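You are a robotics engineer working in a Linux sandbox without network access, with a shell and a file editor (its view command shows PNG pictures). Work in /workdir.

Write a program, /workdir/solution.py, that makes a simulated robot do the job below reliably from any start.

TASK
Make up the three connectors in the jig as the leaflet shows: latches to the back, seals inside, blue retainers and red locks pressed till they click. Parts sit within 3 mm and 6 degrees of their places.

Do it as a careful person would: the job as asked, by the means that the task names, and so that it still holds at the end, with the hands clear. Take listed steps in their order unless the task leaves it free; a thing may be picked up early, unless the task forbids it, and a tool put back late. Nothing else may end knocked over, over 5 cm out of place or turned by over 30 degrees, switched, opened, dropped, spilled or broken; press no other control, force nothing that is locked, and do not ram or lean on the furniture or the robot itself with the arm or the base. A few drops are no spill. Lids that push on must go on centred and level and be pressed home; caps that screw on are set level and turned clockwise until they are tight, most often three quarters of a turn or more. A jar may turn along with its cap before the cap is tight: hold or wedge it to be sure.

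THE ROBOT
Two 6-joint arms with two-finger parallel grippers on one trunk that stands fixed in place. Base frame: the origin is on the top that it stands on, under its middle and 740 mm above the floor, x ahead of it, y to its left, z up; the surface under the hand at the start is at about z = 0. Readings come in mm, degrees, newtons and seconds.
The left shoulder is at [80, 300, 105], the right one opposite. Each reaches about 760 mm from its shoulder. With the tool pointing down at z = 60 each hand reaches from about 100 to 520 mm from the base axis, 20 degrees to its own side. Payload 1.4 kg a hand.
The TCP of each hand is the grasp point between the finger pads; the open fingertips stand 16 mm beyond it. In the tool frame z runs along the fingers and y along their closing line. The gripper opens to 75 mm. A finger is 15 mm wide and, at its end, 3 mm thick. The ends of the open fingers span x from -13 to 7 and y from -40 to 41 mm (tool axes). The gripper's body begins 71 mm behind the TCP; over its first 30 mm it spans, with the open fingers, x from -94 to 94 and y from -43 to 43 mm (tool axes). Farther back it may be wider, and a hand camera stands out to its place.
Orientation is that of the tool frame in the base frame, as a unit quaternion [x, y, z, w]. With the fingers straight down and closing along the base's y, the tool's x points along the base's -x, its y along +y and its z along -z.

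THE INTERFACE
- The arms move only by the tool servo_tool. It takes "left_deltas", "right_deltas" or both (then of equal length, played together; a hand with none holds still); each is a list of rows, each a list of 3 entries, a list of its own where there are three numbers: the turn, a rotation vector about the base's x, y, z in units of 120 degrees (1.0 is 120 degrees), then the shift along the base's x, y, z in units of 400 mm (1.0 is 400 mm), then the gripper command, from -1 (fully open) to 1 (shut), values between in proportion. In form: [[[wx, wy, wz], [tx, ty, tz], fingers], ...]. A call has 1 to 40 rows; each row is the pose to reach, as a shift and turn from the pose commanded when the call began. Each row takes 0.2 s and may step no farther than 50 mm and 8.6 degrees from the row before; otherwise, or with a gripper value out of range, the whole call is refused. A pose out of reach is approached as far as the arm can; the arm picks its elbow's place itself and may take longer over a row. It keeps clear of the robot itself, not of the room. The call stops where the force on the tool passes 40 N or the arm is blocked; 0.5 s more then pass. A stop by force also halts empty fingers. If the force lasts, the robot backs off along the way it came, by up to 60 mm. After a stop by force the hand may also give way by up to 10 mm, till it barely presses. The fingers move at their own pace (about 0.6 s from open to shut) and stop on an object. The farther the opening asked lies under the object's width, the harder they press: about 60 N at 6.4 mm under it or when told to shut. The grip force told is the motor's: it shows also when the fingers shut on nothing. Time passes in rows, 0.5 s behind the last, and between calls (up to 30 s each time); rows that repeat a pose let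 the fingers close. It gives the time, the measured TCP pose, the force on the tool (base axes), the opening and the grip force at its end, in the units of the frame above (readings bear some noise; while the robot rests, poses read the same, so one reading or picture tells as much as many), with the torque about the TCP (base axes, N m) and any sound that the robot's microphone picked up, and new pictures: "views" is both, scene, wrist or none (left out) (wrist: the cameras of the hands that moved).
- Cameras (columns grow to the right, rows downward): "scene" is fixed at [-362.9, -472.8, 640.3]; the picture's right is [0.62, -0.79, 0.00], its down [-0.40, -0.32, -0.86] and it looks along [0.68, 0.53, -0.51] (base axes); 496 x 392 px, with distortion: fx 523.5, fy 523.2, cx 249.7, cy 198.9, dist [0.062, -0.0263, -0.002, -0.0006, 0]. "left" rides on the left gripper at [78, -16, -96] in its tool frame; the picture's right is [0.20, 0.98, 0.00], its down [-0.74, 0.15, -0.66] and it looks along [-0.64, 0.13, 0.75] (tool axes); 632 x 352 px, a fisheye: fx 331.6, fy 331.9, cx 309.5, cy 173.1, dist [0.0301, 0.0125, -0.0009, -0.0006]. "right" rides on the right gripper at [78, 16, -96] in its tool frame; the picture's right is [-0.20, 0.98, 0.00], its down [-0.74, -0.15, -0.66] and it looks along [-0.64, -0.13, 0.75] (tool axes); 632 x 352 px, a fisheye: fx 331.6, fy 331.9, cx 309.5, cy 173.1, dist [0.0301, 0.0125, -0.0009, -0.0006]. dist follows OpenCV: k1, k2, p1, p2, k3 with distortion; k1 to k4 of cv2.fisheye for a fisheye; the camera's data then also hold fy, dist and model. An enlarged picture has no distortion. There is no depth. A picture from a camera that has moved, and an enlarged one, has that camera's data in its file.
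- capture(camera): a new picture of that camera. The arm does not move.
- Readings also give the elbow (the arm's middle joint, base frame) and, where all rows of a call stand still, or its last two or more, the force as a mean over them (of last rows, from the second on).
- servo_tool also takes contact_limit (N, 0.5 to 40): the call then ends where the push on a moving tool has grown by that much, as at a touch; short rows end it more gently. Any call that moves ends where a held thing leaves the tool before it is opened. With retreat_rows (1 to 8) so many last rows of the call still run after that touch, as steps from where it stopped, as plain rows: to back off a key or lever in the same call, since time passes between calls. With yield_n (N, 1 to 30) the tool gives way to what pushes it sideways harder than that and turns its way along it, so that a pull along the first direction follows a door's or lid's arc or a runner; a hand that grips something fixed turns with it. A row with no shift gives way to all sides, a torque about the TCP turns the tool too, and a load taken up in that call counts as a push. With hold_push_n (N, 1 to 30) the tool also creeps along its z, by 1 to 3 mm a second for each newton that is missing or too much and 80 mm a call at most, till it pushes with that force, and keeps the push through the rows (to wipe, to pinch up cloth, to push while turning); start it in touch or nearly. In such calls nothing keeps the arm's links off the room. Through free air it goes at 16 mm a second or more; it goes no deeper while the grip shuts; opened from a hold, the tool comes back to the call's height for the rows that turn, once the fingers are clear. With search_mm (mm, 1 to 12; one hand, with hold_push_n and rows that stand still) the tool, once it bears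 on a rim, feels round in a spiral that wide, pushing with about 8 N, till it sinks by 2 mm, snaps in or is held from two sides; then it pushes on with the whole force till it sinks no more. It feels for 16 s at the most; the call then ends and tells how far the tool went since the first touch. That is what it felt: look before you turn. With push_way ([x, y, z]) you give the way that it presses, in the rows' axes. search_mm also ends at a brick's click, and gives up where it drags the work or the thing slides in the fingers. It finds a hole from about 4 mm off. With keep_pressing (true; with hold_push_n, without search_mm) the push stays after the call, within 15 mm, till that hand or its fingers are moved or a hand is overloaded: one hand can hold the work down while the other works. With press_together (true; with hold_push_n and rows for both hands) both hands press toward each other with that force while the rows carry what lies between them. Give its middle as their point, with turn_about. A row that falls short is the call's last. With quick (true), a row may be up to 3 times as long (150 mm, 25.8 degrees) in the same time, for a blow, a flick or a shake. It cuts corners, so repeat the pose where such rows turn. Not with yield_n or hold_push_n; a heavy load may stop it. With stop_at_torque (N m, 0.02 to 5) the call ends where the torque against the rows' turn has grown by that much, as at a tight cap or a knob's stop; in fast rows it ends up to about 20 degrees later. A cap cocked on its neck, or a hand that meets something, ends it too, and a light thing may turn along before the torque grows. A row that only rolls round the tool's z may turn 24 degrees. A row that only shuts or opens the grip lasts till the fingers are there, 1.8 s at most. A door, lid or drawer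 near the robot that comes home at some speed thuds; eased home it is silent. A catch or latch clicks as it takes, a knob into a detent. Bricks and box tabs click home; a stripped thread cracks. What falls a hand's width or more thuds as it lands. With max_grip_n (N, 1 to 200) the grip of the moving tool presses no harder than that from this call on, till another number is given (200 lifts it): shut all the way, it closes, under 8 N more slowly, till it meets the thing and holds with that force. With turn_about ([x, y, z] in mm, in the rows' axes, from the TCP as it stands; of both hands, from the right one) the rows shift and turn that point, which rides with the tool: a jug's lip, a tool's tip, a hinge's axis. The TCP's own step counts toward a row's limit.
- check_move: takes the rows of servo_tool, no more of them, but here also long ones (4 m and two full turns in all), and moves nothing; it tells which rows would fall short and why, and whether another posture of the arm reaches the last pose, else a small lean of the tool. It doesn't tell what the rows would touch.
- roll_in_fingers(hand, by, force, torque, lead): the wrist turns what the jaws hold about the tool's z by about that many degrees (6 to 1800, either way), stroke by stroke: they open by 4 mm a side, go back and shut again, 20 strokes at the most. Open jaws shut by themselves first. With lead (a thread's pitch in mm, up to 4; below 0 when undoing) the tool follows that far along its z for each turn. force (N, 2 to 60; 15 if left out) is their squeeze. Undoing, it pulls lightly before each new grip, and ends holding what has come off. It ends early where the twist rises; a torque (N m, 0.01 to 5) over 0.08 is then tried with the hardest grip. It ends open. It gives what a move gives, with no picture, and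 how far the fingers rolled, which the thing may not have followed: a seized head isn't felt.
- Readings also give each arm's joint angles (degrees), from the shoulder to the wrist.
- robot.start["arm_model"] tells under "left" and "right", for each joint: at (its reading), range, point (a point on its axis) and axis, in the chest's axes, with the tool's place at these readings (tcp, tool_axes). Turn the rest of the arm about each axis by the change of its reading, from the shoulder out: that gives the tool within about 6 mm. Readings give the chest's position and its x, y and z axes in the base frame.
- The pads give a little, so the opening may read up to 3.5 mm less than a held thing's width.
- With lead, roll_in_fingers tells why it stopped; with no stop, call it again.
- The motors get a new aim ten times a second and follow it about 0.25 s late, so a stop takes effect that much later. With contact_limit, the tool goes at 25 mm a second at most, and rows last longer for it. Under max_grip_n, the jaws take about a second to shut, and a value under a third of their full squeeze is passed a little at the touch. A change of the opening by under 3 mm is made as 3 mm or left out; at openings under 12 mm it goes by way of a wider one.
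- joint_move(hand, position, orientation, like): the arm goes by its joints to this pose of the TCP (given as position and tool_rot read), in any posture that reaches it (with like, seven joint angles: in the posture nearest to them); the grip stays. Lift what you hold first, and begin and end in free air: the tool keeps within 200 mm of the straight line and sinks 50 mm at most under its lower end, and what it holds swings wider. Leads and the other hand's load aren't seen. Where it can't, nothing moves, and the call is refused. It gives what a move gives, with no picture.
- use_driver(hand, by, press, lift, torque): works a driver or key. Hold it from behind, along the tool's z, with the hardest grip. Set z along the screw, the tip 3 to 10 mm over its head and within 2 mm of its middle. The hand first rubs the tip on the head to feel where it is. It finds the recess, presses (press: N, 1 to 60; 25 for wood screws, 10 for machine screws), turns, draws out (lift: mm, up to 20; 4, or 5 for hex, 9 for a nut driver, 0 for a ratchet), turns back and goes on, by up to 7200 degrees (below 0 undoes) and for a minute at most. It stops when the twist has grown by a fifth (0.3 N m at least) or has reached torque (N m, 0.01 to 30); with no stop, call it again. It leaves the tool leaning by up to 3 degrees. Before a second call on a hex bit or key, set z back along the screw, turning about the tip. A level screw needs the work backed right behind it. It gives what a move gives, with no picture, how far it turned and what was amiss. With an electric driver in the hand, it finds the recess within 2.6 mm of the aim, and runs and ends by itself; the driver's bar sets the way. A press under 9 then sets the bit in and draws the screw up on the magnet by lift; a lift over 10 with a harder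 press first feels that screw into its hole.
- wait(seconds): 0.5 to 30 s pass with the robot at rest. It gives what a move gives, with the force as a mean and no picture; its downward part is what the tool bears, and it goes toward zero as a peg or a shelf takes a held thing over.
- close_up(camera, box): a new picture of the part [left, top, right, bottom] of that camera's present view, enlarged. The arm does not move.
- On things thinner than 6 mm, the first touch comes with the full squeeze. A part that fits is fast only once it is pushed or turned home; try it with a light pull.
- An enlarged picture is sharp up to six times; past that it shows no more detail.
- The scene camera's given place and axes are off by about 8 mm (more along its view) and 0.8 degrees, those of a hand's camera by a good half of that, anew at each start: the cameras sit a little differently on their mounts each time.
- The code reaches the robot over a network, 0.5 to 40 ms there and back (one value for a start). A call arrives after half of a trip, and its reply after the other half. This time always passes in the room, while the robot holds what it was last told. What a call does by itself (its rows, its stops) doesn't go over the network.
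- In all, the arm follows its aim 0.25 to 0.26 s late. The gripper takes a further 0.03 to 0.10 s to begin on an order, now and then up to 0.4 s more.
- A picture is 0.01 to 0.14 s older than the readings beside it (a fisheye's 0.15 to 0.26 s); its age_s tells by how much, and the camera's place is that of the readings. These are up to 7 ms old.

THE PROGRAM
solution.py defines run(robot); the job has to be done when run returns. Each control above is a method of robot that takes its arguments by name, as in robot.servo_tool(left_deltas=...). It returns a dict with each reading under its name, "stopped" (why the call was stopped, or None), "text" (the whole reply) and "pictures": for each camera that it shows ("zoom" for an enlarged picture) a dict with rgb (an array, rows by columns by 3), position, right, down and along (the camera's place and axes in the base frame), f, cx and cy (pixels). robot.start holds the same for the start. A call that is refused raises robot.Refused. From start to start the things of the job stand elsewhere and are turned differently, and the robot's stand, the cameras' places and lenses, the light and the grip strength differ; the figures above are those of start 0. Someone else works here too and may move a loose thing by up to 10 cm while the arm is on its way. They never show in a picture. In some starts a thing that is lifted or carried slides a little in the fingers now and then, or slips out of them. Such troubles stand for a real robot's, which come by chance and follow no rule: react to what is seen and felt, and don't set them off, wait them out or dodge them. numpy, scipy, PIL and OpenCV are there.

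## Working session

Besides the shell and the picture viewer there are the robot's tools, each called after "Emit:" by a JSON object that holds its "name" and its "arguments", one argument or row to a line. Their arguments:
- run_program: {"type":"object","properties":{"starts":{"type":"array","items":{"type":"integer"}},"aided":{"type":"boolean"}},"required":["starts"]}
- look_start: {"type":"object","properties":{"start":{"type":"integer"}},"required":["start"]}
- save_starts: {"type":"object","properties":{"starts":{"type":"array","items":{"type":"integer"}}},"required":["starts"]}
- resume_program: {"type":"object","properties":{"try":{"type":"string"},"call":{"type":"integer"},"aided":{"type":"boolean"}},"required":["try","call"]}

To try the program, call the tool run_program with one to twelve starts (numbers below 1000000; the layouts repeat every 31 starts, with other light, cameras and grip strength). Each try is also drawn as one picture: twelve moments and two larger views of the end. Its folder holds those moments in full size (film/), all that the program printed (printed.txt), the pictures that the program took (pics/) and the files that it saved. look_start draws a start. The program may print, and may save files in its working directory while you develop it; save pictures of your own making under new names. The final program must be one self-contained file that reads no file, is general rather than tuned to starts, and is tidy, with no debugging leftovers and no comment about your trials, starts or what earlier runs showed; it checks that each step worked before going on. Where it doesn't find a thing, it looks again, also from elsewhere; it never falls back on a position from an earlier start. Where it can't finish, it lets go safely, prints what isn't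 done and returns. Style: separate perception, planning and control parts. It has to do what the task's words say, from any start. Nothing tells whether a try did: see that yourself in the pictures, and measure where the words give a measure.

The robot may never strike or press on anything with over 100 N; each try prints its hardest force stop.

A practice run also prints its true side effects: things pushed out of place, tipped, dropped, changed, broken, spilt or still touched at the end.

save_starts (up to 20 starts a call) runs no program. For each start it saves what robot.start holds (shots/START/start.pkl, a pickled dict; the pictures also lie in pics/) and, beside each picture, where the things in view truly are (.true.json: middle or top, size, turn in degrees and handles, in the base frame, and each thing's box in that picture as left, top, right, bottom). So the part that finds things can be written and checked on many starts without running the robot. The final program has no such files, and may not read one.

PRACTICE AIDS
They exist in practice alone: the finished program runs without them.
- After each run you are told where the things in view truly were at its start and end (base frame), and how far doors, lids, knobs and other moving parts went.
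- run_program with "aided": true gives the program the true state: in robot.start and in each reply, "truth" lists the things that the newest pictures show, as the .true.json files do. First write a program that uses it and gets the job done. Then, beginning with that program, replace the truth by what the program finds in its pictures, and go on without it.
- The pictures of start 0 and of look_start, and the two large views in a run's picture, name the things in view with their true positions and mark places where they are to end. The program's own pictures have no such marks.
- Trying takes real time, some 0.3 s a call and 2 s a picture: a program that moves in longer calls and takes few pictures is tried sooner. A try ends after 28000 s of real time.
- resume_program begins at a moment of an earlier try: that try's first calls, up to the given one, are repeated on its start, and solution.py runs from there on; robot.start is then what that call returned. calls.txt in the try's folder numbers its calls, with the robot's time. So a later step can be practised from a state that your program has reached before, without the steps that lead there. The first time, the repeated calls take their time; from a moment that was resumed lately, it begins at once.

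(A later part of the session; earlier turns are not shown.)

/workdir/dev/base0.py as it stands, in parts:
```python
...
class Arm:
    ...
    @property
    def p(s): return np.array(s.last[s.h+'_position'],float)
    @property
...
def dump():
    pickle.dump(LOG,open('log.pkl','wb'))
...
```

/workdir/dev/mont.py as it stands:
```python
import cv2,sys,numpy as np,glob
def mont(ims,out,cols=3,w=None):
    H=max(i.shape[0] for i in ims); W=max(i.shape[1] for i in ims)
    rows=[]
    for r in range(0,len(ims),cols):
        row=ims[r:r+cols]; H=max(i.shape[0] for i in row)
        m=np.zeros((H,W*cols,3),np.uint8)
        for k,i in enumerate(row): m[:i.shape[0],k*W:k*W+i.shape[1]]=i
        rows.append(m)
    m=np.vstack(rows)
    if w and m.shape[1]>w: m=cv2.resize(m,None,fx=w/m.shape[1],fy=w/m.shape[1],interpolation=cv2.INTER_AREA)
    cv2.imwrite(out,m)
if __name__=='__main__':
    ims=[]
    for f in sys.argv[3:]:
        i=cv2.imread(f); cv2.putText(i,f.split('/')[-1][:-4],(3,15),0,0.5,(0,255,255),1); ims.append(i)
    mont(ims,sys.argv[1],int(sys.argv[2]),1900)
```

View /workdir/tmp/a.png

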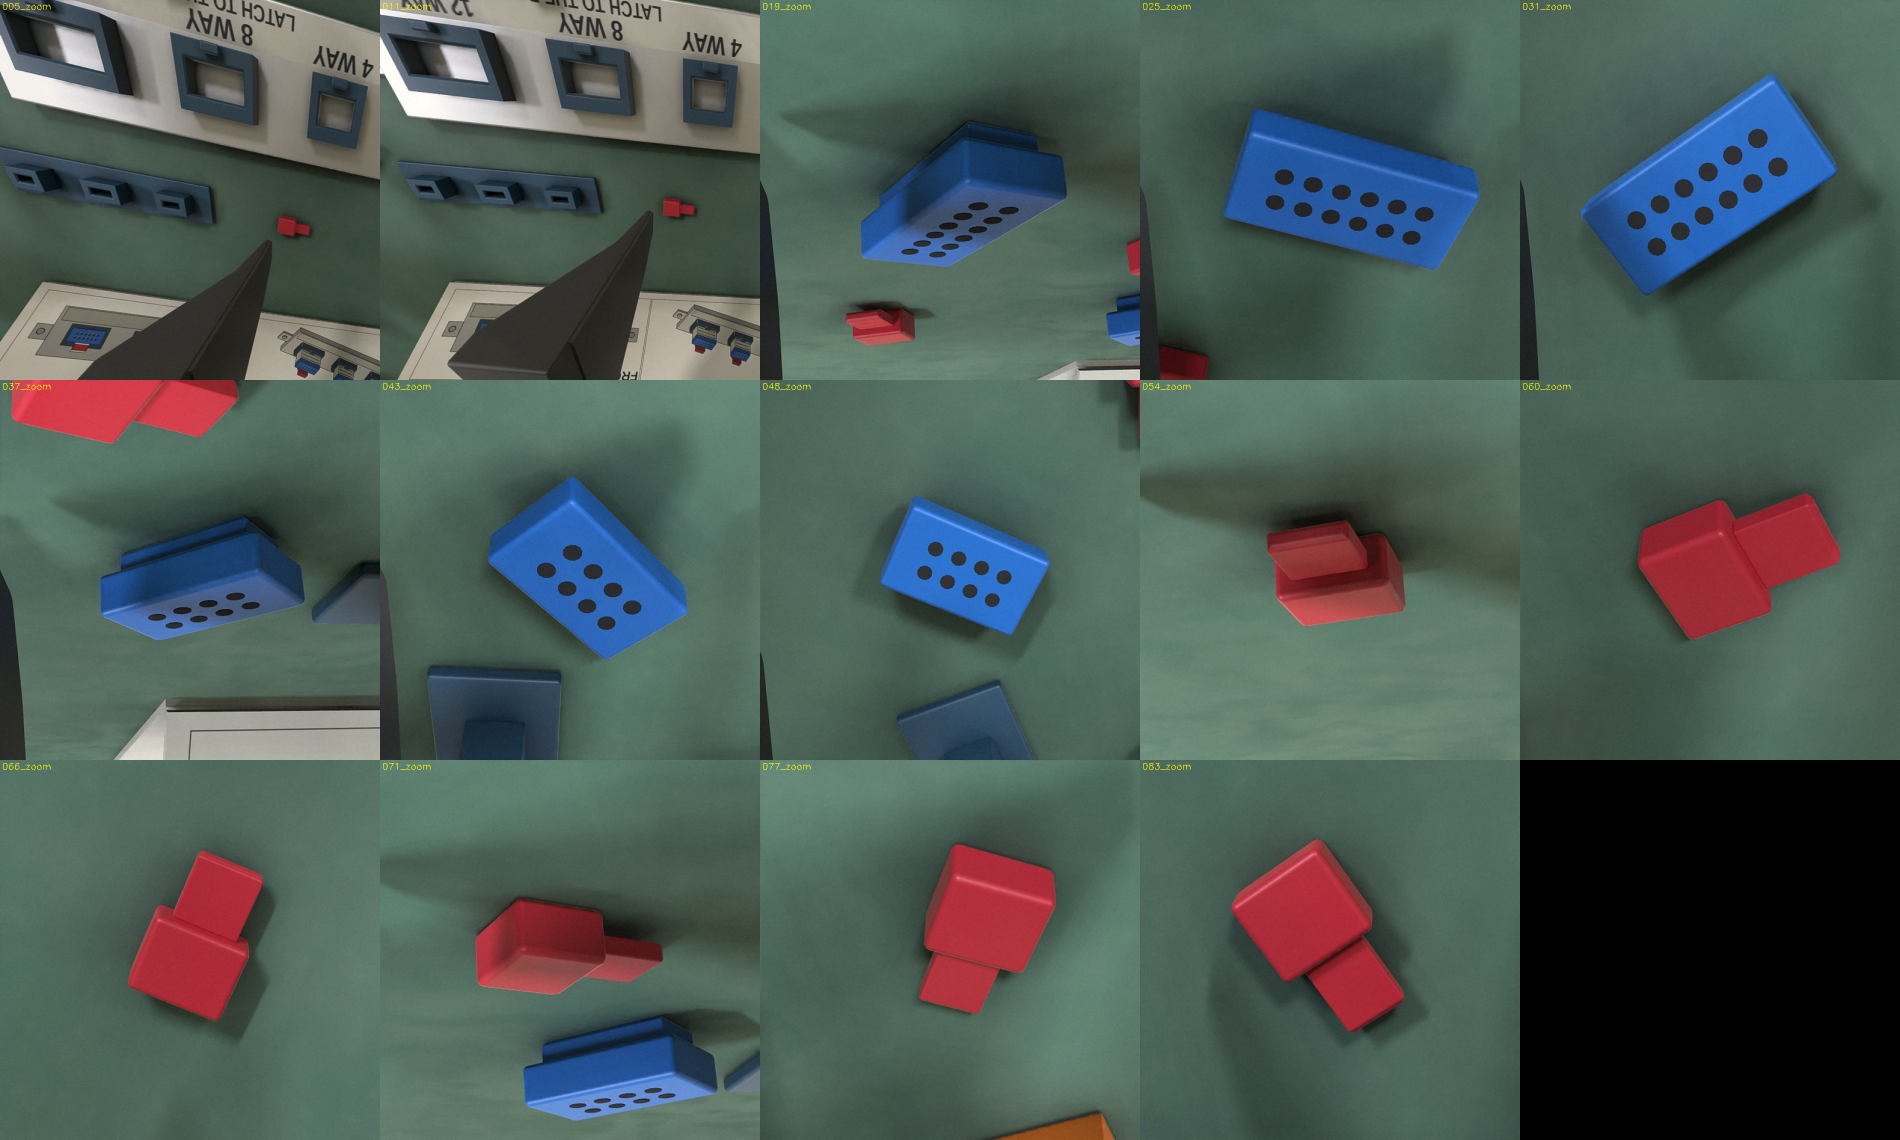

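```bash
cd /workdir; cat > dev/p0_head.py <<'EOF'
"""Make up the three connectors in the jig as the leaflet shows.

The file has four parts: geometry (the shapes of the things), perception (finding those shapes in
pictures), planning (kinematics, grasps and clearances) and control (the arms and the job's steps).
Lengths are in mm, angles in degrees; poses are 4 x 4 matrices.
"""
import cv2
import numpy as np
from scipy.spatial import ConvexHull
from scipy.spatial.transform import Rotation

X, Y, Z = np.eye(3)


def turn(axis, degrees):
    return Rotation.from_rotvec(np.asarray(axis, float) * degrees, degrees=True).as_matrix()


def rotvec(rot):
    return Rotation.from_matrix(rot).as_rotvec(degrees=True)


def pose(position=(0, 0, 0), rot=np.eye(3)):
    out = np.eye(4)
    out[:3, :3], out[:3, 3] = rot, position
    return out


def inverse(frame):
    return pose(-frame[:3, :3].T @ frame[:3, 3], frame[:3, :3].T)


def apply(frame, points):
    return np.asarray(points, float) @ frame[:3, :3].T + frame[:3, 3]


def nudged(frame, shift=(0, 0, 0), spin=(0, 0, 0), about=None):
    """The pose turned by a rotation vector about a point (its origin by default), then shifted."""
    about = frame[:3, 3] if about is None else about
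    rot = turn(spin, 1.0)
    return pose(rot @ (frame[:3, 3] - about) + about + shift, rot @ frame[:3, :3])


def difference(goal, frame):
    """The shift and the rotation vector that take frame to goal."""
    return goal[:3, 3] - frame[:3, 3], rotvec(goal[:3, :3] @ frame[:3, :3].T)


def length(vector):
    return float(np.linalg.norm(vector))


def unit(vectors):
    return vectors / (np.linalg.norm(vectors, axis=-1, keepdims=True) + 1e-12)


def heading(vector):
    return float(np.degrees(np.arctan2(vector[1], vector[0])))


def wrap(degrees, period=360.0):
    return (degrees + period / 2) % period - period / 2
EOF
cat > dev/p1_shape.py <<'EOF'


# ======================================================================================== geometry

class Shape:
    """A thing's edges, to be matched in pictures, and its convex solids, which hide edges."""

    def __init__(self, colour):
        self.colour = colour
        self.rows, self.solids, self.corners = [], [], []

    def edge(self, a, b, face1, face2, radius=0.0, weight=1.0, outline=True):
        self.rows.append(np.r_[a, b, face1, face2, radius, weight, outline])

    def solid(self, corners):
        self.corners.append(np.asarray(corners, float))
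        self.solids.append(np.unique(ConvexHull(corners).equations.round(5), axis=0))

    def slab(self, low, high):
        self.solid([[x, y, z] for x in (low[0], high[0]) for y in (low[1], high[1]) for z in (low[2], high[2])])

    def box(self, middle, size, radius=0.0, skip=(), solid=True, weight=1.0):
        """A box with rounded edges, less the edges of the faces in skip, given as (axis, sign)."""
        middle, half = np.asarray(middle, float), np.asarray(size, float) / 2
        axes = np.eye(3)
        for i in range(3):
            j, k = (i + 1) % 3, (i + 2) % 3
            for sj in (-1, 1):
                for sk in (-1, 1):
                    if (j, sj) not in skip and (k, sk) not in skip:
                        centre = middle + sj * (half[j] - radius) * axes[j] + sk * (half[k] - radius) * axes[k]
                        reach = (half[i] - radius) * axes[i]
                        self.edge(centre - reach, centre + reach, sj * axes[j], sk * axes[k], radius, weight)
        if solid:
            self.slab(middle - half + 0.3 * radius, middle + half - 0.3 * radius)

    def socket(self, y, outer, inner, bottom, floor, top, chamfer, x=0.0, skip=()):
        """A box that is open at the top, with a chamfered mouth."""
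        middle = np.array([x, y, 0.0])
        self.box((x, y, (bottom + top) / 2), (*outer, top - bottom), 0.2, skip, solid=False)
        if floor > bottom:
            self.slab((x - outer[0] / 2, y - outer[1] / 2, bottom), (x + outer[0] / 2, y + outer[1] / 2, floor))
        for i, out, side in ((0, X, Y), (0, -X, Y), (1, Y, X), (1, -Y, X)):
            gap, span = inner[i] / 2, inner[1 - i] / 2
            slope = unit(Z - out)
            for offset, height, faces, weight in ((chamfer, top, (Z, slope), 0.5), (0, top - chamfer, (slope, -out), 1.0)):
                centre = middle + out * (gap + offset) + Z * height
                self.edge(centre - side * span, centre + side * span, *faces, weight=weight, outline=False)
            section = ((gap, floor), (gap, top - chamfer), (gap + chamfer, top), (outer[i] / 2, top), (outer[i] / 2, floor))
            self.solid([middle + out * r + Z * h + side * s * outer[1 - i] / 2 for r, h in section for s in (-1, 1)])

    def holes(self, columns, pitch, radius, height):
        """The two rows of dark wire holes on a face that looks up."""
        angles = np.linspace(0, 2 * np.pi, 9)
        ring = radius * 1.05 * np.c_[np.cos(angles), np.sin(angles), 0 * angles]
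        for column in np.arange(columns) - (columns - 1) / 2:
            for row in (-0.5, 0.5):
                points = ring + (column * pitch[0], row * pitch[1], height)
                for a, b in zip(points, points[1:]):
                    self.edge(a, b, Z, Z, weight=0.6, outline=False)

    def finish(self):
        rows = np.array(self.rows).reshape(-1, 15)
        self.a, self.b, self.face1, self.face2 = (rows[:, i:i + 3] for i in (0, 3, 6, 9))
        self.radius, self.weight, self.outline = rows[:, 12], rows[:, 13], rows[:, 14] > 0
        most = max(len(planes) for planes in self.solids)
        self.planes = np.array([np.resize(planes, (most, 4)) for planes in self.solids])
        self.points = np.vstack(self.corners)
        self.low, self.high = self.points.min(axis=0), self.points.max(axis=0)
        self.middle = (self.low + self.high) / 2
        return self

    def hides(self, points, eye, margin=-0.12):
        """Which of the points lie behind a solid, grown by the margin, as seen from the eye."""
        normals = self.planes[:, :, :3].reshape(-1, 3)
        shape = (len(points), *self.planes.shape[:2])
        height = (points @ normals.T + self.planes[:, :, 3].ravel() - margin).reshape(shape)
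        rate = ((eye - points) @ normals.T).reshape(shape)
        cut = -height / np.where(np.abs(rate) < 1e-9, 1e-9, rate)
        enter = np.where(rate <= -1e-9, cut, 0.0).max(axis=2)
        leave = np.where(rate > -1e-9, cut, 1.0).min(axis=2)
        return (np.maximum(enter, 0) < np.minimum(leave, 1)).any(axis=1)

    def on_edges(self, index, share, eye):
        """Points on edges, their outward normals, and whether the edge shows and is a contour."""
        points = self.a[index] + (self.b - self.a)[index] * share[:, None]
        tangent, sight = unit(self.b - self.a)[index], unit(eye - points)
        face1, face2 = self.face1[index], self.face2[index]
        lit1, lit2 = (face1 * sight).sum(axis=1), (face2 * sight).sum(axis=1)
        contour = (lit1 > 0) != (lit2 > 0)
        across = unit(np.cross(tangent, sight))
        across *= np.sign((across * (face1 + face2)).sum(axis=1, keepdims=True) + 1e-9)
        normal = np.where(contour[:, None], across, unit(face1 + face2))
        shows = np.maximum(lit1, lit2) > 0.05
        return points + normal * self.radius[index, None], tangent, across, shows, contour

    def samples(self, spacing):
        counts = np.maximum(1, np.round(np.linalg.norm(self.b - self.a, axis=1) / spacing)).astype(int)
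        return np.repeat(np.arange(len(counts)), counts), np.concatenate([(np.arange(n) + 0.5) / n for n in counts])
EOF
cat > dev/p3_vision.py <<'EOF'


# ====================================================================================== perception

class View:
    """A picture with its camera. The frame is the camera's pose: x right, y down, z along."""

    def __init__(self, picture, frame=None):
        self.rgb = picture["rgb"].astype(np.float32)
        axes = np.array([picture["right"], picture["down"], picture["along"]], float).T
        self.frame = pose(picture["position"], Rotation.from_matrix(axes).as_matrix()) if frame is None else frame
        self.focal = np.array([picture["f"], picture.get("fy", picture["f"])])
        self.centre = np.array([picture["cx"], picture["cy"]])
        self.model, self.dist = picture.get("model"), np.array(picture.get("dist", ()), float)
        self.size = np.array(self.rgb.shape[1::-1])
        self.smooth = cv2.GaussianBlur(self.rgb, (0, 0), 0.9)
        self.blockers, self.cache = [], {}

    @property
    def eye(self):
        return self.frame[:3, 3]

    def project(self, points):
        local = apply(inverse(self.frame), np.atleast_2d(points))
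        flat = local[:, :2] / np.maximum(local[:, 2:], 1e-3)
        k = self.dist
        if self.model == "fisheye":
            angle = np.arctan2(np.linalg.norm(local[:, :2], axis=1), local[:, 2]).clip(0, 1.6)[:, None]
            flat = unit(local[:, :2]) * angle * (1 + sum(k[i] * angle ** (2 * i + 2) for i in range(4)))
        elif self.model:
            x, y = flat.T
            r2 = np.minimum(x * x + y * y, 1.5)
            gain = 1 + k[0] * r2 + k[1] * r2 ** 2 + k[4] * r2 ** 3
            flat = np.c_[x * gain + 2 * k[2] * x * y + k[3] * (r2 + 2 * x * x),
                         y * gain + 2 * k[3] * x * y + k[2] * (r2 + 2 * y * y)]
        return flat * self.focal + self.centre

    def rays(self, pixels):
        flat = (np.atleast_2d(pixels).astype(float) - self.centre) / self.focal
        if self.model:
            undo = cv2.fisheye.undistortPoints if self.model == "fisheye" else cv2.undistortPoints
            flat = undo(flat[:, None], np.eye(3), self.dist)[:, 0]
        return unit(np.c_[flat, np.ones(len(flat))]) @ self.frame[:3, :3].T

    def on_level(self, pixels, height):
        rays = self.rays(pixels)
        return self.eye + rays * ((height - self.eye[2]) / np.minimum(rays[:, 2:], -1e-3))

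    def holds(self, pixels, border=0):
        return ((pixels >= border) & (pixels <= self.size - 1 - border)).all(axis=-1)

    def scale(self, point):
        """Pixels to the millimetre at a point."""
        pixels = self.project([point, point + self.frame[:3, 0], point + self.frame[:3, 1]])
        return float(np.linalg.norm(pixels[1:] - pixels[0], axis=1).mean())

    def blocked(self, points):
        hidden = np.zeros(len(points), bool)
        for shape, frame, margin in self.blockers:
            back = inverse(frame)
            hidden |= shape.hides(apply(back, points), apply(back, self.eye), margin)
        return hidden

    def tint(self, colour):
        """How much each pixel looks like the colour, from 0 to 1."""
        if colour not in self.cache:
            self.cache[colour] = likeness(self.smooth, colour)
        return self.cache[colour]


def ramp(value, zero, one):
    return np.clip((value - zero) / (one - zero), 0, 1)


def likeness(rgb, colour):
    red, green, blue = np.moveaxis(np.log(rgb + 6), -1, 0)
    warm, cool, light = red - green, blue - green, rgb.max(axis=-1)
    if colour == "orange":
        share = ramp(warm, 0.15, 0.35) * ramp(cool, -0.2, -0.4)
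    elif colour == "red":
        share = ramp(warm, 0.25, 0.5) * ramp(cool, -0.4, -0.2)
    elif colour == "blue":
        share = ramp(cool, 0.12, 0.28) * ramp(cool - warm, 0.45, 0.8)
    elif colour == "slate":
        share = ramp(cool, -0.06, 0.06) * ramp(cool - warm, 0.1, 0.3)
    elif colour == "white":
        share = ramp(warm, -0.16, -0.06) * ramp(warm, 0.35, 0.22) * ramp(cool, -0.5, -0.35) * ramp(light, 55, 90)
    else:
        share = ramp(np.abs(warm), 0.2, 0.1) * ramp(light, 110, 80)
    return share.astype(np.float32)


def sample(image, pixels):
    flat = pixels.astype(np.float32).reshape(len(pixels), -1, 2)
    values = cv2.remap(image, flat, None, cv2.INTER_LINEAR, borderMode=cv2.BORDER_REPLICATE)
    return values.reshape(pixels.shape[:-1] + image.shape[2:])


class Outline:
    """Points on the edges of a shape that a view should show, with their normals in the picture."""

    def __init__(self, view, shape, frame, step=9.0):
        eye = apply(inverse(frame), view.eye)
        spacing = step / view.scale(view.eye + view.rays(view.size / 2)[0] * length(eye - shape.middle))
        index, share = shape.samples(max(spacing, 0.5))
        local, tangent, across, shows, contour = shape.on_edges(index, share, eye)
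        points = apply(frame, local)
        pixels = view.project(points)
        along = view.project(apply(frame, local + 0.1 * tangent)) - pixels
        keep = shows & view.holds(pixels, 3) & (np.linalg.norm(along, axis=1) > 0.025 * step / spacing)
        keep[keep] = ~shape.hides(local[keep], eye) & ~view.blocked(points[keep])
        self.index, self.share, self.local, self.pixels = index[keep], share[keep], local[keep], pixels[keep]
        self.along = unit(along[keep])
        normal = self.along[:, ::-1] * (1, -1)
        outward = view.project(apply(frame, self.local + 0.1 * across[keep])) - self.pixels
        self.normal = normal * np.sign((normal * outward).sum(axis=1, keepdims=True) + 1e-12)
        beyond = self.local + 0.4 * across[keep]
        beyond += unit(beyond - eye) * 2 * length(shape.high - shape.low)
        self.rim = (contour & shape.outline[index])[keep] & ~shape.hides(beyond, eye, 0.0)
        soft = ~contour[keep] & (shape.radius[self.index] > 0.35)
        self.weight = shape.weight[self.index] * np.where(self.rim, 1.0, np.where(soft, 0.08, 0.6))

    def __len__(self):
        return len(self.index)


def edge_candidates(view, outline, colour, reach):
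    """Along each normal: where the picture has edges (offsets in pixels) and how fit each one is."""
    steps = np.arange(-reach - 4, reach + 5, dtype=float)
    line = outline.pixels[:, None] + outline.normal[:, None] * steps[None, :, None]
    profile = sum(sample(view.smooth, line + outline.along[:, None] * s) for s in (-2, 0, 2)) / 3
    slope = (profile[:, 2:] - profile[:, :-2]) / 2
    grey = slope.mean(axis=2, keepdims=True)
    strength = np.sqrt(grey[..., 0] ** 2 + 2 * ((slope - grey) ** 2).sum(axis=2))
    before, peak, after = strength[:, 2:-4], strength[:, 3:-3], strength[:, 4:-2]
    offsets = steps[4:-4] + np.clip((after - before) / (2 * (2 * peak - before - after) + 1e-6), -0.5, 0.5)
    contrast = peak / (profile[:, 4:-4].mean(axis=2) + 40)
    fitness = ((peak >= before) & (peak > after)) * ramp(contrast, 0.008, 0.05)
    like = likeness(profile, colour)
    inside, outside = like[:, 1:-7], like[:, 7:-1]
    rim = 0.1 + 0.9 * inside * (1 - 0.6 * outside)
    return offsets, fitness * np.where(outline.rim[:, None], rim, 1.0)


class Fit:
    """A shape's pose as found in pictures; score is the share of its edges that were found."""

    def __init__(self, shape, frame, score=0.0, support=0.0):
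        self.shape, self.frame, self.score, self.support = shape, frame, score, support


def refine(views, shape, start, reach=(14, 6, 3), slack=(10.0, 6.0), prior=None):
    """Move a shape till its edges lie on those of the pictures; slack is the prior's (mm, degrees)."""
    prior = start if prior is None else prior
    stiffness = 1 / np.concatenate([np.broadcast_to(s, 3) for s in slack]) ** 2
    frame, score, support = start, 0.0, 0.0
    for span in reach:
        sets = []
        for view in views:
            outline = Outline(view, shape, frame)
            if len(outline) > 5:
                sets.append((view, outline, *edge_candidates(view, outline, shape.colour, span)))
        if not sets:
            return Fit(shape, frame)
        for sigma in np.geomspace(span / 2, max(span / 6, 0.7), 5):
            pivot = apply(frame, shape.middle)
            error = np.r_[pivot - apply(prior, shape.middle), difference(frame, prior)[1]]
            normal, pull = np.diag(stiffness), -stiffness * error
            found = support = 0.0
            for view, outline, offsets, fitness in sets:
                points = apply(frame, outline.local)
                pixels = view.project(points)
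                gaps = offsets - ((pixels - outline.pixels) * outline.normal).sum(axis=1)[:, None]
                odds = fitness * np.exp(-0.5 * (gaps / sigma) ** 2)
                total = odds.sum(axis=1)
                gap = (odds * gaps).sum(axis=1) / (total + 1e-9)
                trust = 0.15 * outline.weight * total / (total + 0.15) / sigma ** 2
                rate = np.stack([((view.project(points + 0.1 * axis) - pixels) * outline.normal).sum(axis=1)
                                 for axis in np.eye(3)], axis=1) / 0.1
                jacobian = np.c_[rate, np.radians(np.cross(points - pivot, rate))]
                normal += jacobian.T @ (jacobian * trust[:, None])
                pull += jacobian.T @ (trust * gap)
                near = (fitness * np.exp(-0.5 * (gaps / 1.5) ** 2)).max(axis=1)
                found += (outline.weight * ramp(near, 0.05, 0.3)).sum()
                support += outline.weight.sum()
            step = np.linalg.solve(normal, pull)
            frame, score = nudged(frame, step[:3], step[3:], pivot), found / support
    return Fit(shape, frame, score, support)


def silhouette(view, shape, frame, shrink=1):
    mask = np.zeros(tuple(view.size[::-1] // shrink), np.uint8)
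    for corners in shape.corners:
        pixels = (view.project(apply(frame, corners)).clip(-4000, 4000) + 0.5) / shrink - 0.5
        cv2.fillConvexPoly(mask, cv2.convexHull(np.round(pixels * 8).astype(np.int32)), 1, shift=3)
    return mask


def edge_maps(view, shrink):
    """Edge strength of the reduced picture across each of eight directions."""
    if shrink not in view.cache:
        small = cv2.resize(view.smooth, tuple(view.size // shrink), interpolation=cv2.INTER_AREA)
        small = np.log(small + 25)
        small = 2.0 * small - 1.4 * small.mean(axis=2, keepdims=True)
        dx, dy = (cv2.Sobel(small, cv2.CV_32F, *order, scale=1 / 8) for order in ((1, 0), (0, 1)))
        full = np.sqrt((dx ** 2 + dy ** 2).sum(axis=2)) + 1e-6
        maps = []
        for angle in np.arange(8) * np.pi / 8:
            part = np.linalg.norm(dx * np.cos(angle) + dy * np.sin(angle), axis=2)
            strength = (ramp(full, 0.01, 0.08) * (part / full) ** 6).astype(np.float32)
            maps.append(cv2.GaussianBlur(strength, (0, 0), 0.9))
        view.cache[shrink] = maps
    return view.cache[shrink]


def sweep(view, shape, guess, radius):
    """Slide a shape across the picture, by up to radius mm, to where edges and colour fit best."""
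    middle = apply(guess, shape.middle)
    scale = view.scale(middle)
    shrink = int(np.clip(round(scale * 0.7), 1, 6))
    blockers, view.blockers = view.blockers, []
    outline = Outline(view, shape, guess, 2.5 * shrink)
    view.blockers = blockers
    if len(outline) < 10:
        return Fit(shape, guess)
    reach = int(radius * scale / shrink) + 1
    pad = reach + 4
    key = (shape.colour, shrink, pad)
    if key not in view.cache:
        tint = cv2.resize(view.tint(shape.colour), tuple(view.size // shrink), interpolation=cv2.INTER_AREA)
        view.cache[key] = [np.pad(m, pad) for m in edge_maps(view, shrink) + [tint]]
    maps = view.cache[key]

    def window(image, pixel):
        column, row = np.round(pixel).astype(int) + pad
        return image[row - reach:row + reach + 1, column - reach:column + reach + 1]

    total = np.zeros((2 * reach + 1,) * 2, np.float32)
    bins = np.round(np.arctan2(outline.normal[:, 1], outline.normal[:, 0]) * 8 / np.pi).astype(int) % 8
    for pixel, normal, direction, weight, rim in zip((outline.pixels + 0.5) / shrink - 0.5, outline.normal, bins,
                                                     outline.weight, outline.rim):
        total += weight * window(maps[direction], pixel)
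        if rim:
            total += weight * 0.5 * (window(maps[8], pixel - 2 * normal) - 0.7 * window(maps[8], pixel + 2 * normal))
    row, column = np.unravel_index(total.argmax(), total.shape)
    ray = view.rays(view.project(middle) + np.array([column - reach, row - reach]) * shrink)[0]
    shift = view.eye + ray * length(middle - view.eye) - middle
    return Fit(shape, nudged(guess, shift), float(total.max() / (outline.weight.sum() + 5)))
EOF
cat > dev/shapes_cal.py <<'EOF'
PAR=dict(
 h_fw=6.,h_fd=6.,h_fh=12.,h_cw=6.,h_cd=6.,h_ch=1.,h_floor=19.,h_lw0=16.,h_lw1=18.5,h_lw2=21.,h_ld=14.,h_lz0=12.,h_lz1=36.,h_sw0=8.5,h_sw1=11.,h_sw2=13.5,h_sd=3.5,h_sc=1.2,h_sy=18.,h_px=6.,h_py=7.,h_dr=1.8,h_D=22.,h_H=36.,h_W=26.,
 s_W=19.,s_D=15.,s_H=10.,s_r=1.2,s_px=6.,s_py=7.,s_dr=1.2,
 r_W=26.,r_D=22.,r_H=14.5,r_cap=9.,r_r=1.,r_pw=19.,r_pd=15.,r_px=6.,r_py=7.,r_dr=1.8,
 l_w0=14.,l_w1=16.5,l_w2=19.,l_t=9.,l_h=15.,l_L=28.,l_tw0=8.,l_tw1=10.5,l_tw2=13.,l_tt=3.,l_r=1.,l_tr=.5,
 n_ow=36.,n_od=32.,n_iw=21.,n_id=17.,n_h=12.,n_c=1.2,n_x0=-70.,n_x2=70.,n_y=0.,
 p_x0=-110.,p_x1=115.,p_y0=-45.,p_y1=32.,p_h=12.,
)
def housing(i,p):
    s=Shape('white'); W=p['h_W']+10*i; D=p['h_D']
    s.box((0,0,p['h_fh']/2),(W-p['h_fw'],D-p['h_fd'],p['h_fh']),0.3,skip=((2,1),))
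    s.socket(0,(W,D),(W-p['h_cw'],D-p['h_cd']),p['h_fh'],p['h_floor'],p['h_H'],p['h_ch'])
    s.socket(D/2+p['h_ld']/2,(p['h_lw%d'%i],p['h_ld']),(p['h_sw%d'%i],p['h_sd']),p['h_lz0'],p['h_floor'],p['h_lz1'],p['h_sc'],skip=((1,-1),))
    s.holes(2+2*i,(p['h_px'],p['h_py']),p['h_dr'],p['h_floor']+.1)
    return s.finish()
def seal(i,p):
    s=Shape('orange'); s.box((0,0,p['s_H']/2),(p['s_W']+10*i,p['s_D'],p['s_H']),p['s_r'])
    s.holes(2+2*i,(p['s_px'],p['s_py']),p['s_dr'],p['s_H']); return s.finish()
def retainer(i,p):
    s=Shape('blue'); h=p['r_H']-p['r_cap']
    s.box((0,0,h+p['r_cap']/2),(p['r_W']+10*i,p['r_D'],p['r_cap']),p['r_r'])
    s.box((0,0,h/2),(p['r_pw']+10*i,p['r_pd'],h),0.5,skip=((2,1),))
    s.holes(2+2*i,(p['r_px'],p['r_py']),p['r_dr'],p['r_H']); return s.finish()
def lock(i,p):
    s=Shape('red'); t=p['l_L']-p['l_h']
    s.box((0,0,t+p['l_h']/2),(p['l_w%d'%i],p['l_t'],p['l_h']),p['l_r'])
    s.box((0,0,t/2),(p['l_tw%d'%i],p['l_tt'],t),p['l_tr'],skip=((2,1),)); return s.finish()
def nest(i,p):
    s=Shape('slate'); s.socket(0,(p['n_ow']+10*i,p['n_od']),(p['n_iw']+10*i,p['n_id']),0,0,p['n_h'],p['n_c']); 
    s.slab((-5,-p['n_od']/2,p['n_h']),(5,-p['n_od']/2+5,p['n_h']+4))
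    return s.finish()
BUILD=dict(housing=housing,seal=seal,retainer=retainer,lock=lock,nest=nest)
EOF
cat > dev/tools.py <<'EOF'
import json,cv2,numpy as np,pickle,sys,glob,time
sys.path.insert(0,'/workdir/dev')
from mont import mont
np.set_printoptions(precision=2, suppress=True, linewidth=200)
def loadpic(f):
    if not f.endswith('.png'): f=glob.glob(f+'*.png')[0]
    d=json.load(open(f[:-4]+'.json')); d['rgb']=cv2.imread(f)[:,:,::-1].copy(); return d
def overlay(view,items,Outline,txt='',up=1):
    im=view.rgb[:,:,::-1].astype(np.uint8).copy()
    if up!=1: im=cv2.resize(im,None,fx=up,fy=up,interpolation=cv2.INTER_CUBIC)
    for shape,frame in items:
        o=Outline(view,shape,frame,6.0/up)
        for p,r in zip(o.pixels,o.rim):
            cv2.circle(im,tuple(np.round(((p+.5)*up-.5)*8).astype(int)),7,(255,0,255) if r else (0,255,255),-1,cv2.LINE_AA,3)
    cv2.putText(im,txt,(3,15),0,0.5,(0,255,255),1)
    return im
EOF
cat > dev/cal1.py <<'EOF'
from tools import *
for f in ('p0_head','p1_shape','p3_vision','shapes_cal'): exec(open('/workdir/dev/%s.py'%f).read())
R5,R6,R7='runs/005_start0/pics/','runs/006_start0/pics/','runs/007_start0/pics/'
D=[('housing',1,R5+'030',(162,229)),('housing',0,R5+'035',(207,123)),('housing',0,R5+'039',(207,123)),('housing',2,R6+'042',(212,416)),('housing',2,R6+'054',(212,416)),
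('seal',2,R5+'046',(243,340)),('seal',2,R5+'051',(243,340)),('seal',2,R6+'062',(243,340)),('seal',2,R6+'068',(243,340)),
('lock',0,R5+'055',(365,207)),('lock',0,R5+'060',(365,207)),('lock',0,R6+'074',(365,207)),('lock',0,R6+'079',(365,207)),
('lock',2,R7+'054',(362,-151)),('lock',2,R7+'060',(362,-151)),('lock',2,R7+'066',(362,-151)),('lock',1,R7+'071',(281,-77)),('lock',1,R7+'077',(281,-77)),('lock',1,R7+'083',(281,-77)),
('retainer',2,R7+'019',(236,-153)),('retainer',2,R7+'025',(236,-153)),('retainer',2,R7+'031',(236,-153)),('retainer',1,R7+'037',(339,-54)),('retainer',1,R7+'043',(339,-54)),('retainer',1,R7+'048',(339,-54)),
]+[('nest',i//3,R6+n,(272,228-70*(i//3))) for i,n in enumerate(('085','091','097','102','108','114','119','125','130'))]
out=[];ims=[]
for kind,i,f,xy in D:
    v=View(loadpic(f)); sh=BUILD[kind](i,PAR); t0=time.time()
    base=turn(X,90) if kind=='lock' else np.eye(3)
    z={'lock':4.5,'nest':12+8}.get(kind,sh.middle[2])
    c=[]
    for yaw in (range(0,360,10) if kind in('housing','lock') else range(-100,-79,10) if kind=='nest' else range(0,180,10)):
        Rm=turn(Z,yaw)@base
        c.append(sweep(v,sh,pose(np.r_[xy,z]-Rm@sh.middle,Rm),20))
    c.sort(key=lambda f:-f.score)
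    r=max([refine([v],sh,k.frame,(20,12,6,3)) for k in c[:3]],key=lambda f:f.score)
    print(kind,i,f[-14:],'%.2f %.2f'%(c[0].score,r.score),apply(r.frame,sh.middle),r.frame[:3,1 if kind=='lock' else 2]*57.3,'%.1fs'%(time.time()-t0))
    out.append((kind,i,f,r.frame)); ims.append(overlay(v,[(sh,r.frame)],Outline,'%s %.2f'%(kind,r.score)))
pickle.dump(out,open('tmp/cal1.pkl','wb'))
mont(ims,'tmp/a.png',6,1900)
EOF
python3 dev/cal1.py
```

```text
housing 1 tart0/pics/030 0.48 0.75 [152.39 235.72  28.65] [ 1.3  -0.01 57.29] 0.4s
housing 0 tart0/pics/035 0.54 0.45 [209.47 124.44  28.12] [-2.4   1.41 57.23] 0.2s
housing 0 tart0/pics/039 0.60 0.83 [211.64 131.97  28.26] [ 2.63 -1.33 57.22] 0.3s
housing 2 tart0/pics/042 0.46 0.55 [200.97 402.79  20.13] [ 0.43  0.57 57.3 ] 0.4s
housing 2 tart0/pics/054 0.56 0.40 [213.17 404.41  22.49] [ 2.06 -2.66 57.2 ] 0.3s
seal 2 tart0/pics/046 0.68 0.62 [240.59 339.57   8.71] [ 2.48  2.28 57.2 ] 0.1s
seal 2 tart0/pics/051 0.73 0.63 [236.3  327.8   14.19] [-3.15  6.05 56.89] 0.1s
seal 2 tart0/pics/062 0.71 0.66 [237.79 334.83   5.79] [-2.45  3.92 57.11] 0.1s
seal 2 tart0/pics/068 0.81 0.78 [233.98 339.83  13.38] [ 3.66  1.19 57.17] 0.1s
lock 0 tart0/pics/055 0.97 0.99 [357.36 206.06  20.9 ] [-1.21  4.   57.15] 0.1s
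lock 0 tart0/pics/060 1.08 0.97 [357.71 211.57  13.47] [-1.59 -1.98 57.24] 0.1s
lock 0 tart0/pics/074 1.01 0.92 [354.   204.29   4.82] [ 0.76 -2.55 57.24] 0.1s
lock 0 tart0/pics/079 0.93 0.97 [358.54 197.16  12.6 ] [ 2.12  1.22 57.25] 0.1s
lock 2 tart0/pics/054 1.01 0.97 [ 361.82 -150.84    4.39] [ 0.6  -2.05 57.26] 0.2s
lock 2 tart0/pics/060 1.12 0.96 [ 356.52 -155.68    7.5 ] [ 0.1   0.16 57.3 ] 0.2s
lock 2 tart0/pics/066 1.11 0.98 [ 356.66 -153.43    8.77] [-2.   -1.52 57.24] 0.1s
lock 1 tart0/pics/071 1.14 0.97 [279.58 -76.59   6.08] [ 1.7  -1.94 57.24] 0.2s
lock 1 tart0/pics/077 1.15 0.99 [276.91 -81.87   8.3 ] [ 1.63 -0.26 57.28] 0.2s
lock 1 tart0/pics/083 1.14 0.98 [278.31 -78.56  12.27] [-2.3   0.52 57.25] 0.2s
retainer 2 tart0/pics/019 0.89 0.85 [ 236.63 -152.33    8.41] [ 0.96 -1.93 57.26] 0.2s
retainer 2 tart0/pics/025 0.96 0.88 [ 231.51 -157.25   10.2 ] [ 0.23 -2.   57.26] 0.1s
retainer 2 tart0/pics/031 0.99 0.91 [ 232.57 -154.84   14.83] [-0.27  1.2  57.29] 0.1s
retainer 1 tart0/pics/037 0.97 0.92 [336.73 -52.34   9.37] [ 1.87 -1.37 57.25] 0.1s
retainer 1 tart0/pics/043 1.02 0.97 [334.7  -59.51  11.61] [ 1.66 -0.01 57.28] 0.1s
retainer 1 tart0/pics/048 1.10 1.00 [333.02 -58.31  13.46] [ 1.39  1.22 57.27] 0.1s
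nest 0 tart0/pics/085 0.67 0.48 [263.   222.77  32.05] [-2.49  2.31 57.2 ] 0.1s
nest 0 tart0/pics/091 0.51 0.51 [270.77 229.36  31.41] [-1.08 -6.83 56.88] 0.1s
nest 0 tart0/pics/097 0.57 0.67 [270.86 228.14  32.53] [ 1.49  3.22 57.19] 0.1s
nest 1 tart0/pics/102 0.58 0.45 [267.16 151.08  28.75] [-3.51  2.04 57.16] 0.1s
nest 1 tart0/pics/108 0.56 0.49 [272.45 165.2   32.59] [-0.57 -3.3  57.2 ] 0.1s
nest 1 tart0/pics/114 0.57 0.55 [268.45 157.28  39.8 ] [-7.69 -7.49 56.28] 0.1s
nest 2 tart0/pics/119 0.45 0.46 [267.14  66.72  27.41] [-4.9   2.84 57.02] 0.1s
nest 2 tart0/pics/125 0.68 0.52 [269.94  82.88  35.83] [-0.63 -3.69 57.18] 0.1s
nest 2 tart0/pics/130 0.68 0.64 [268.    74.33  38.22] [-5.04  4.12 56.93] 0.1s
```

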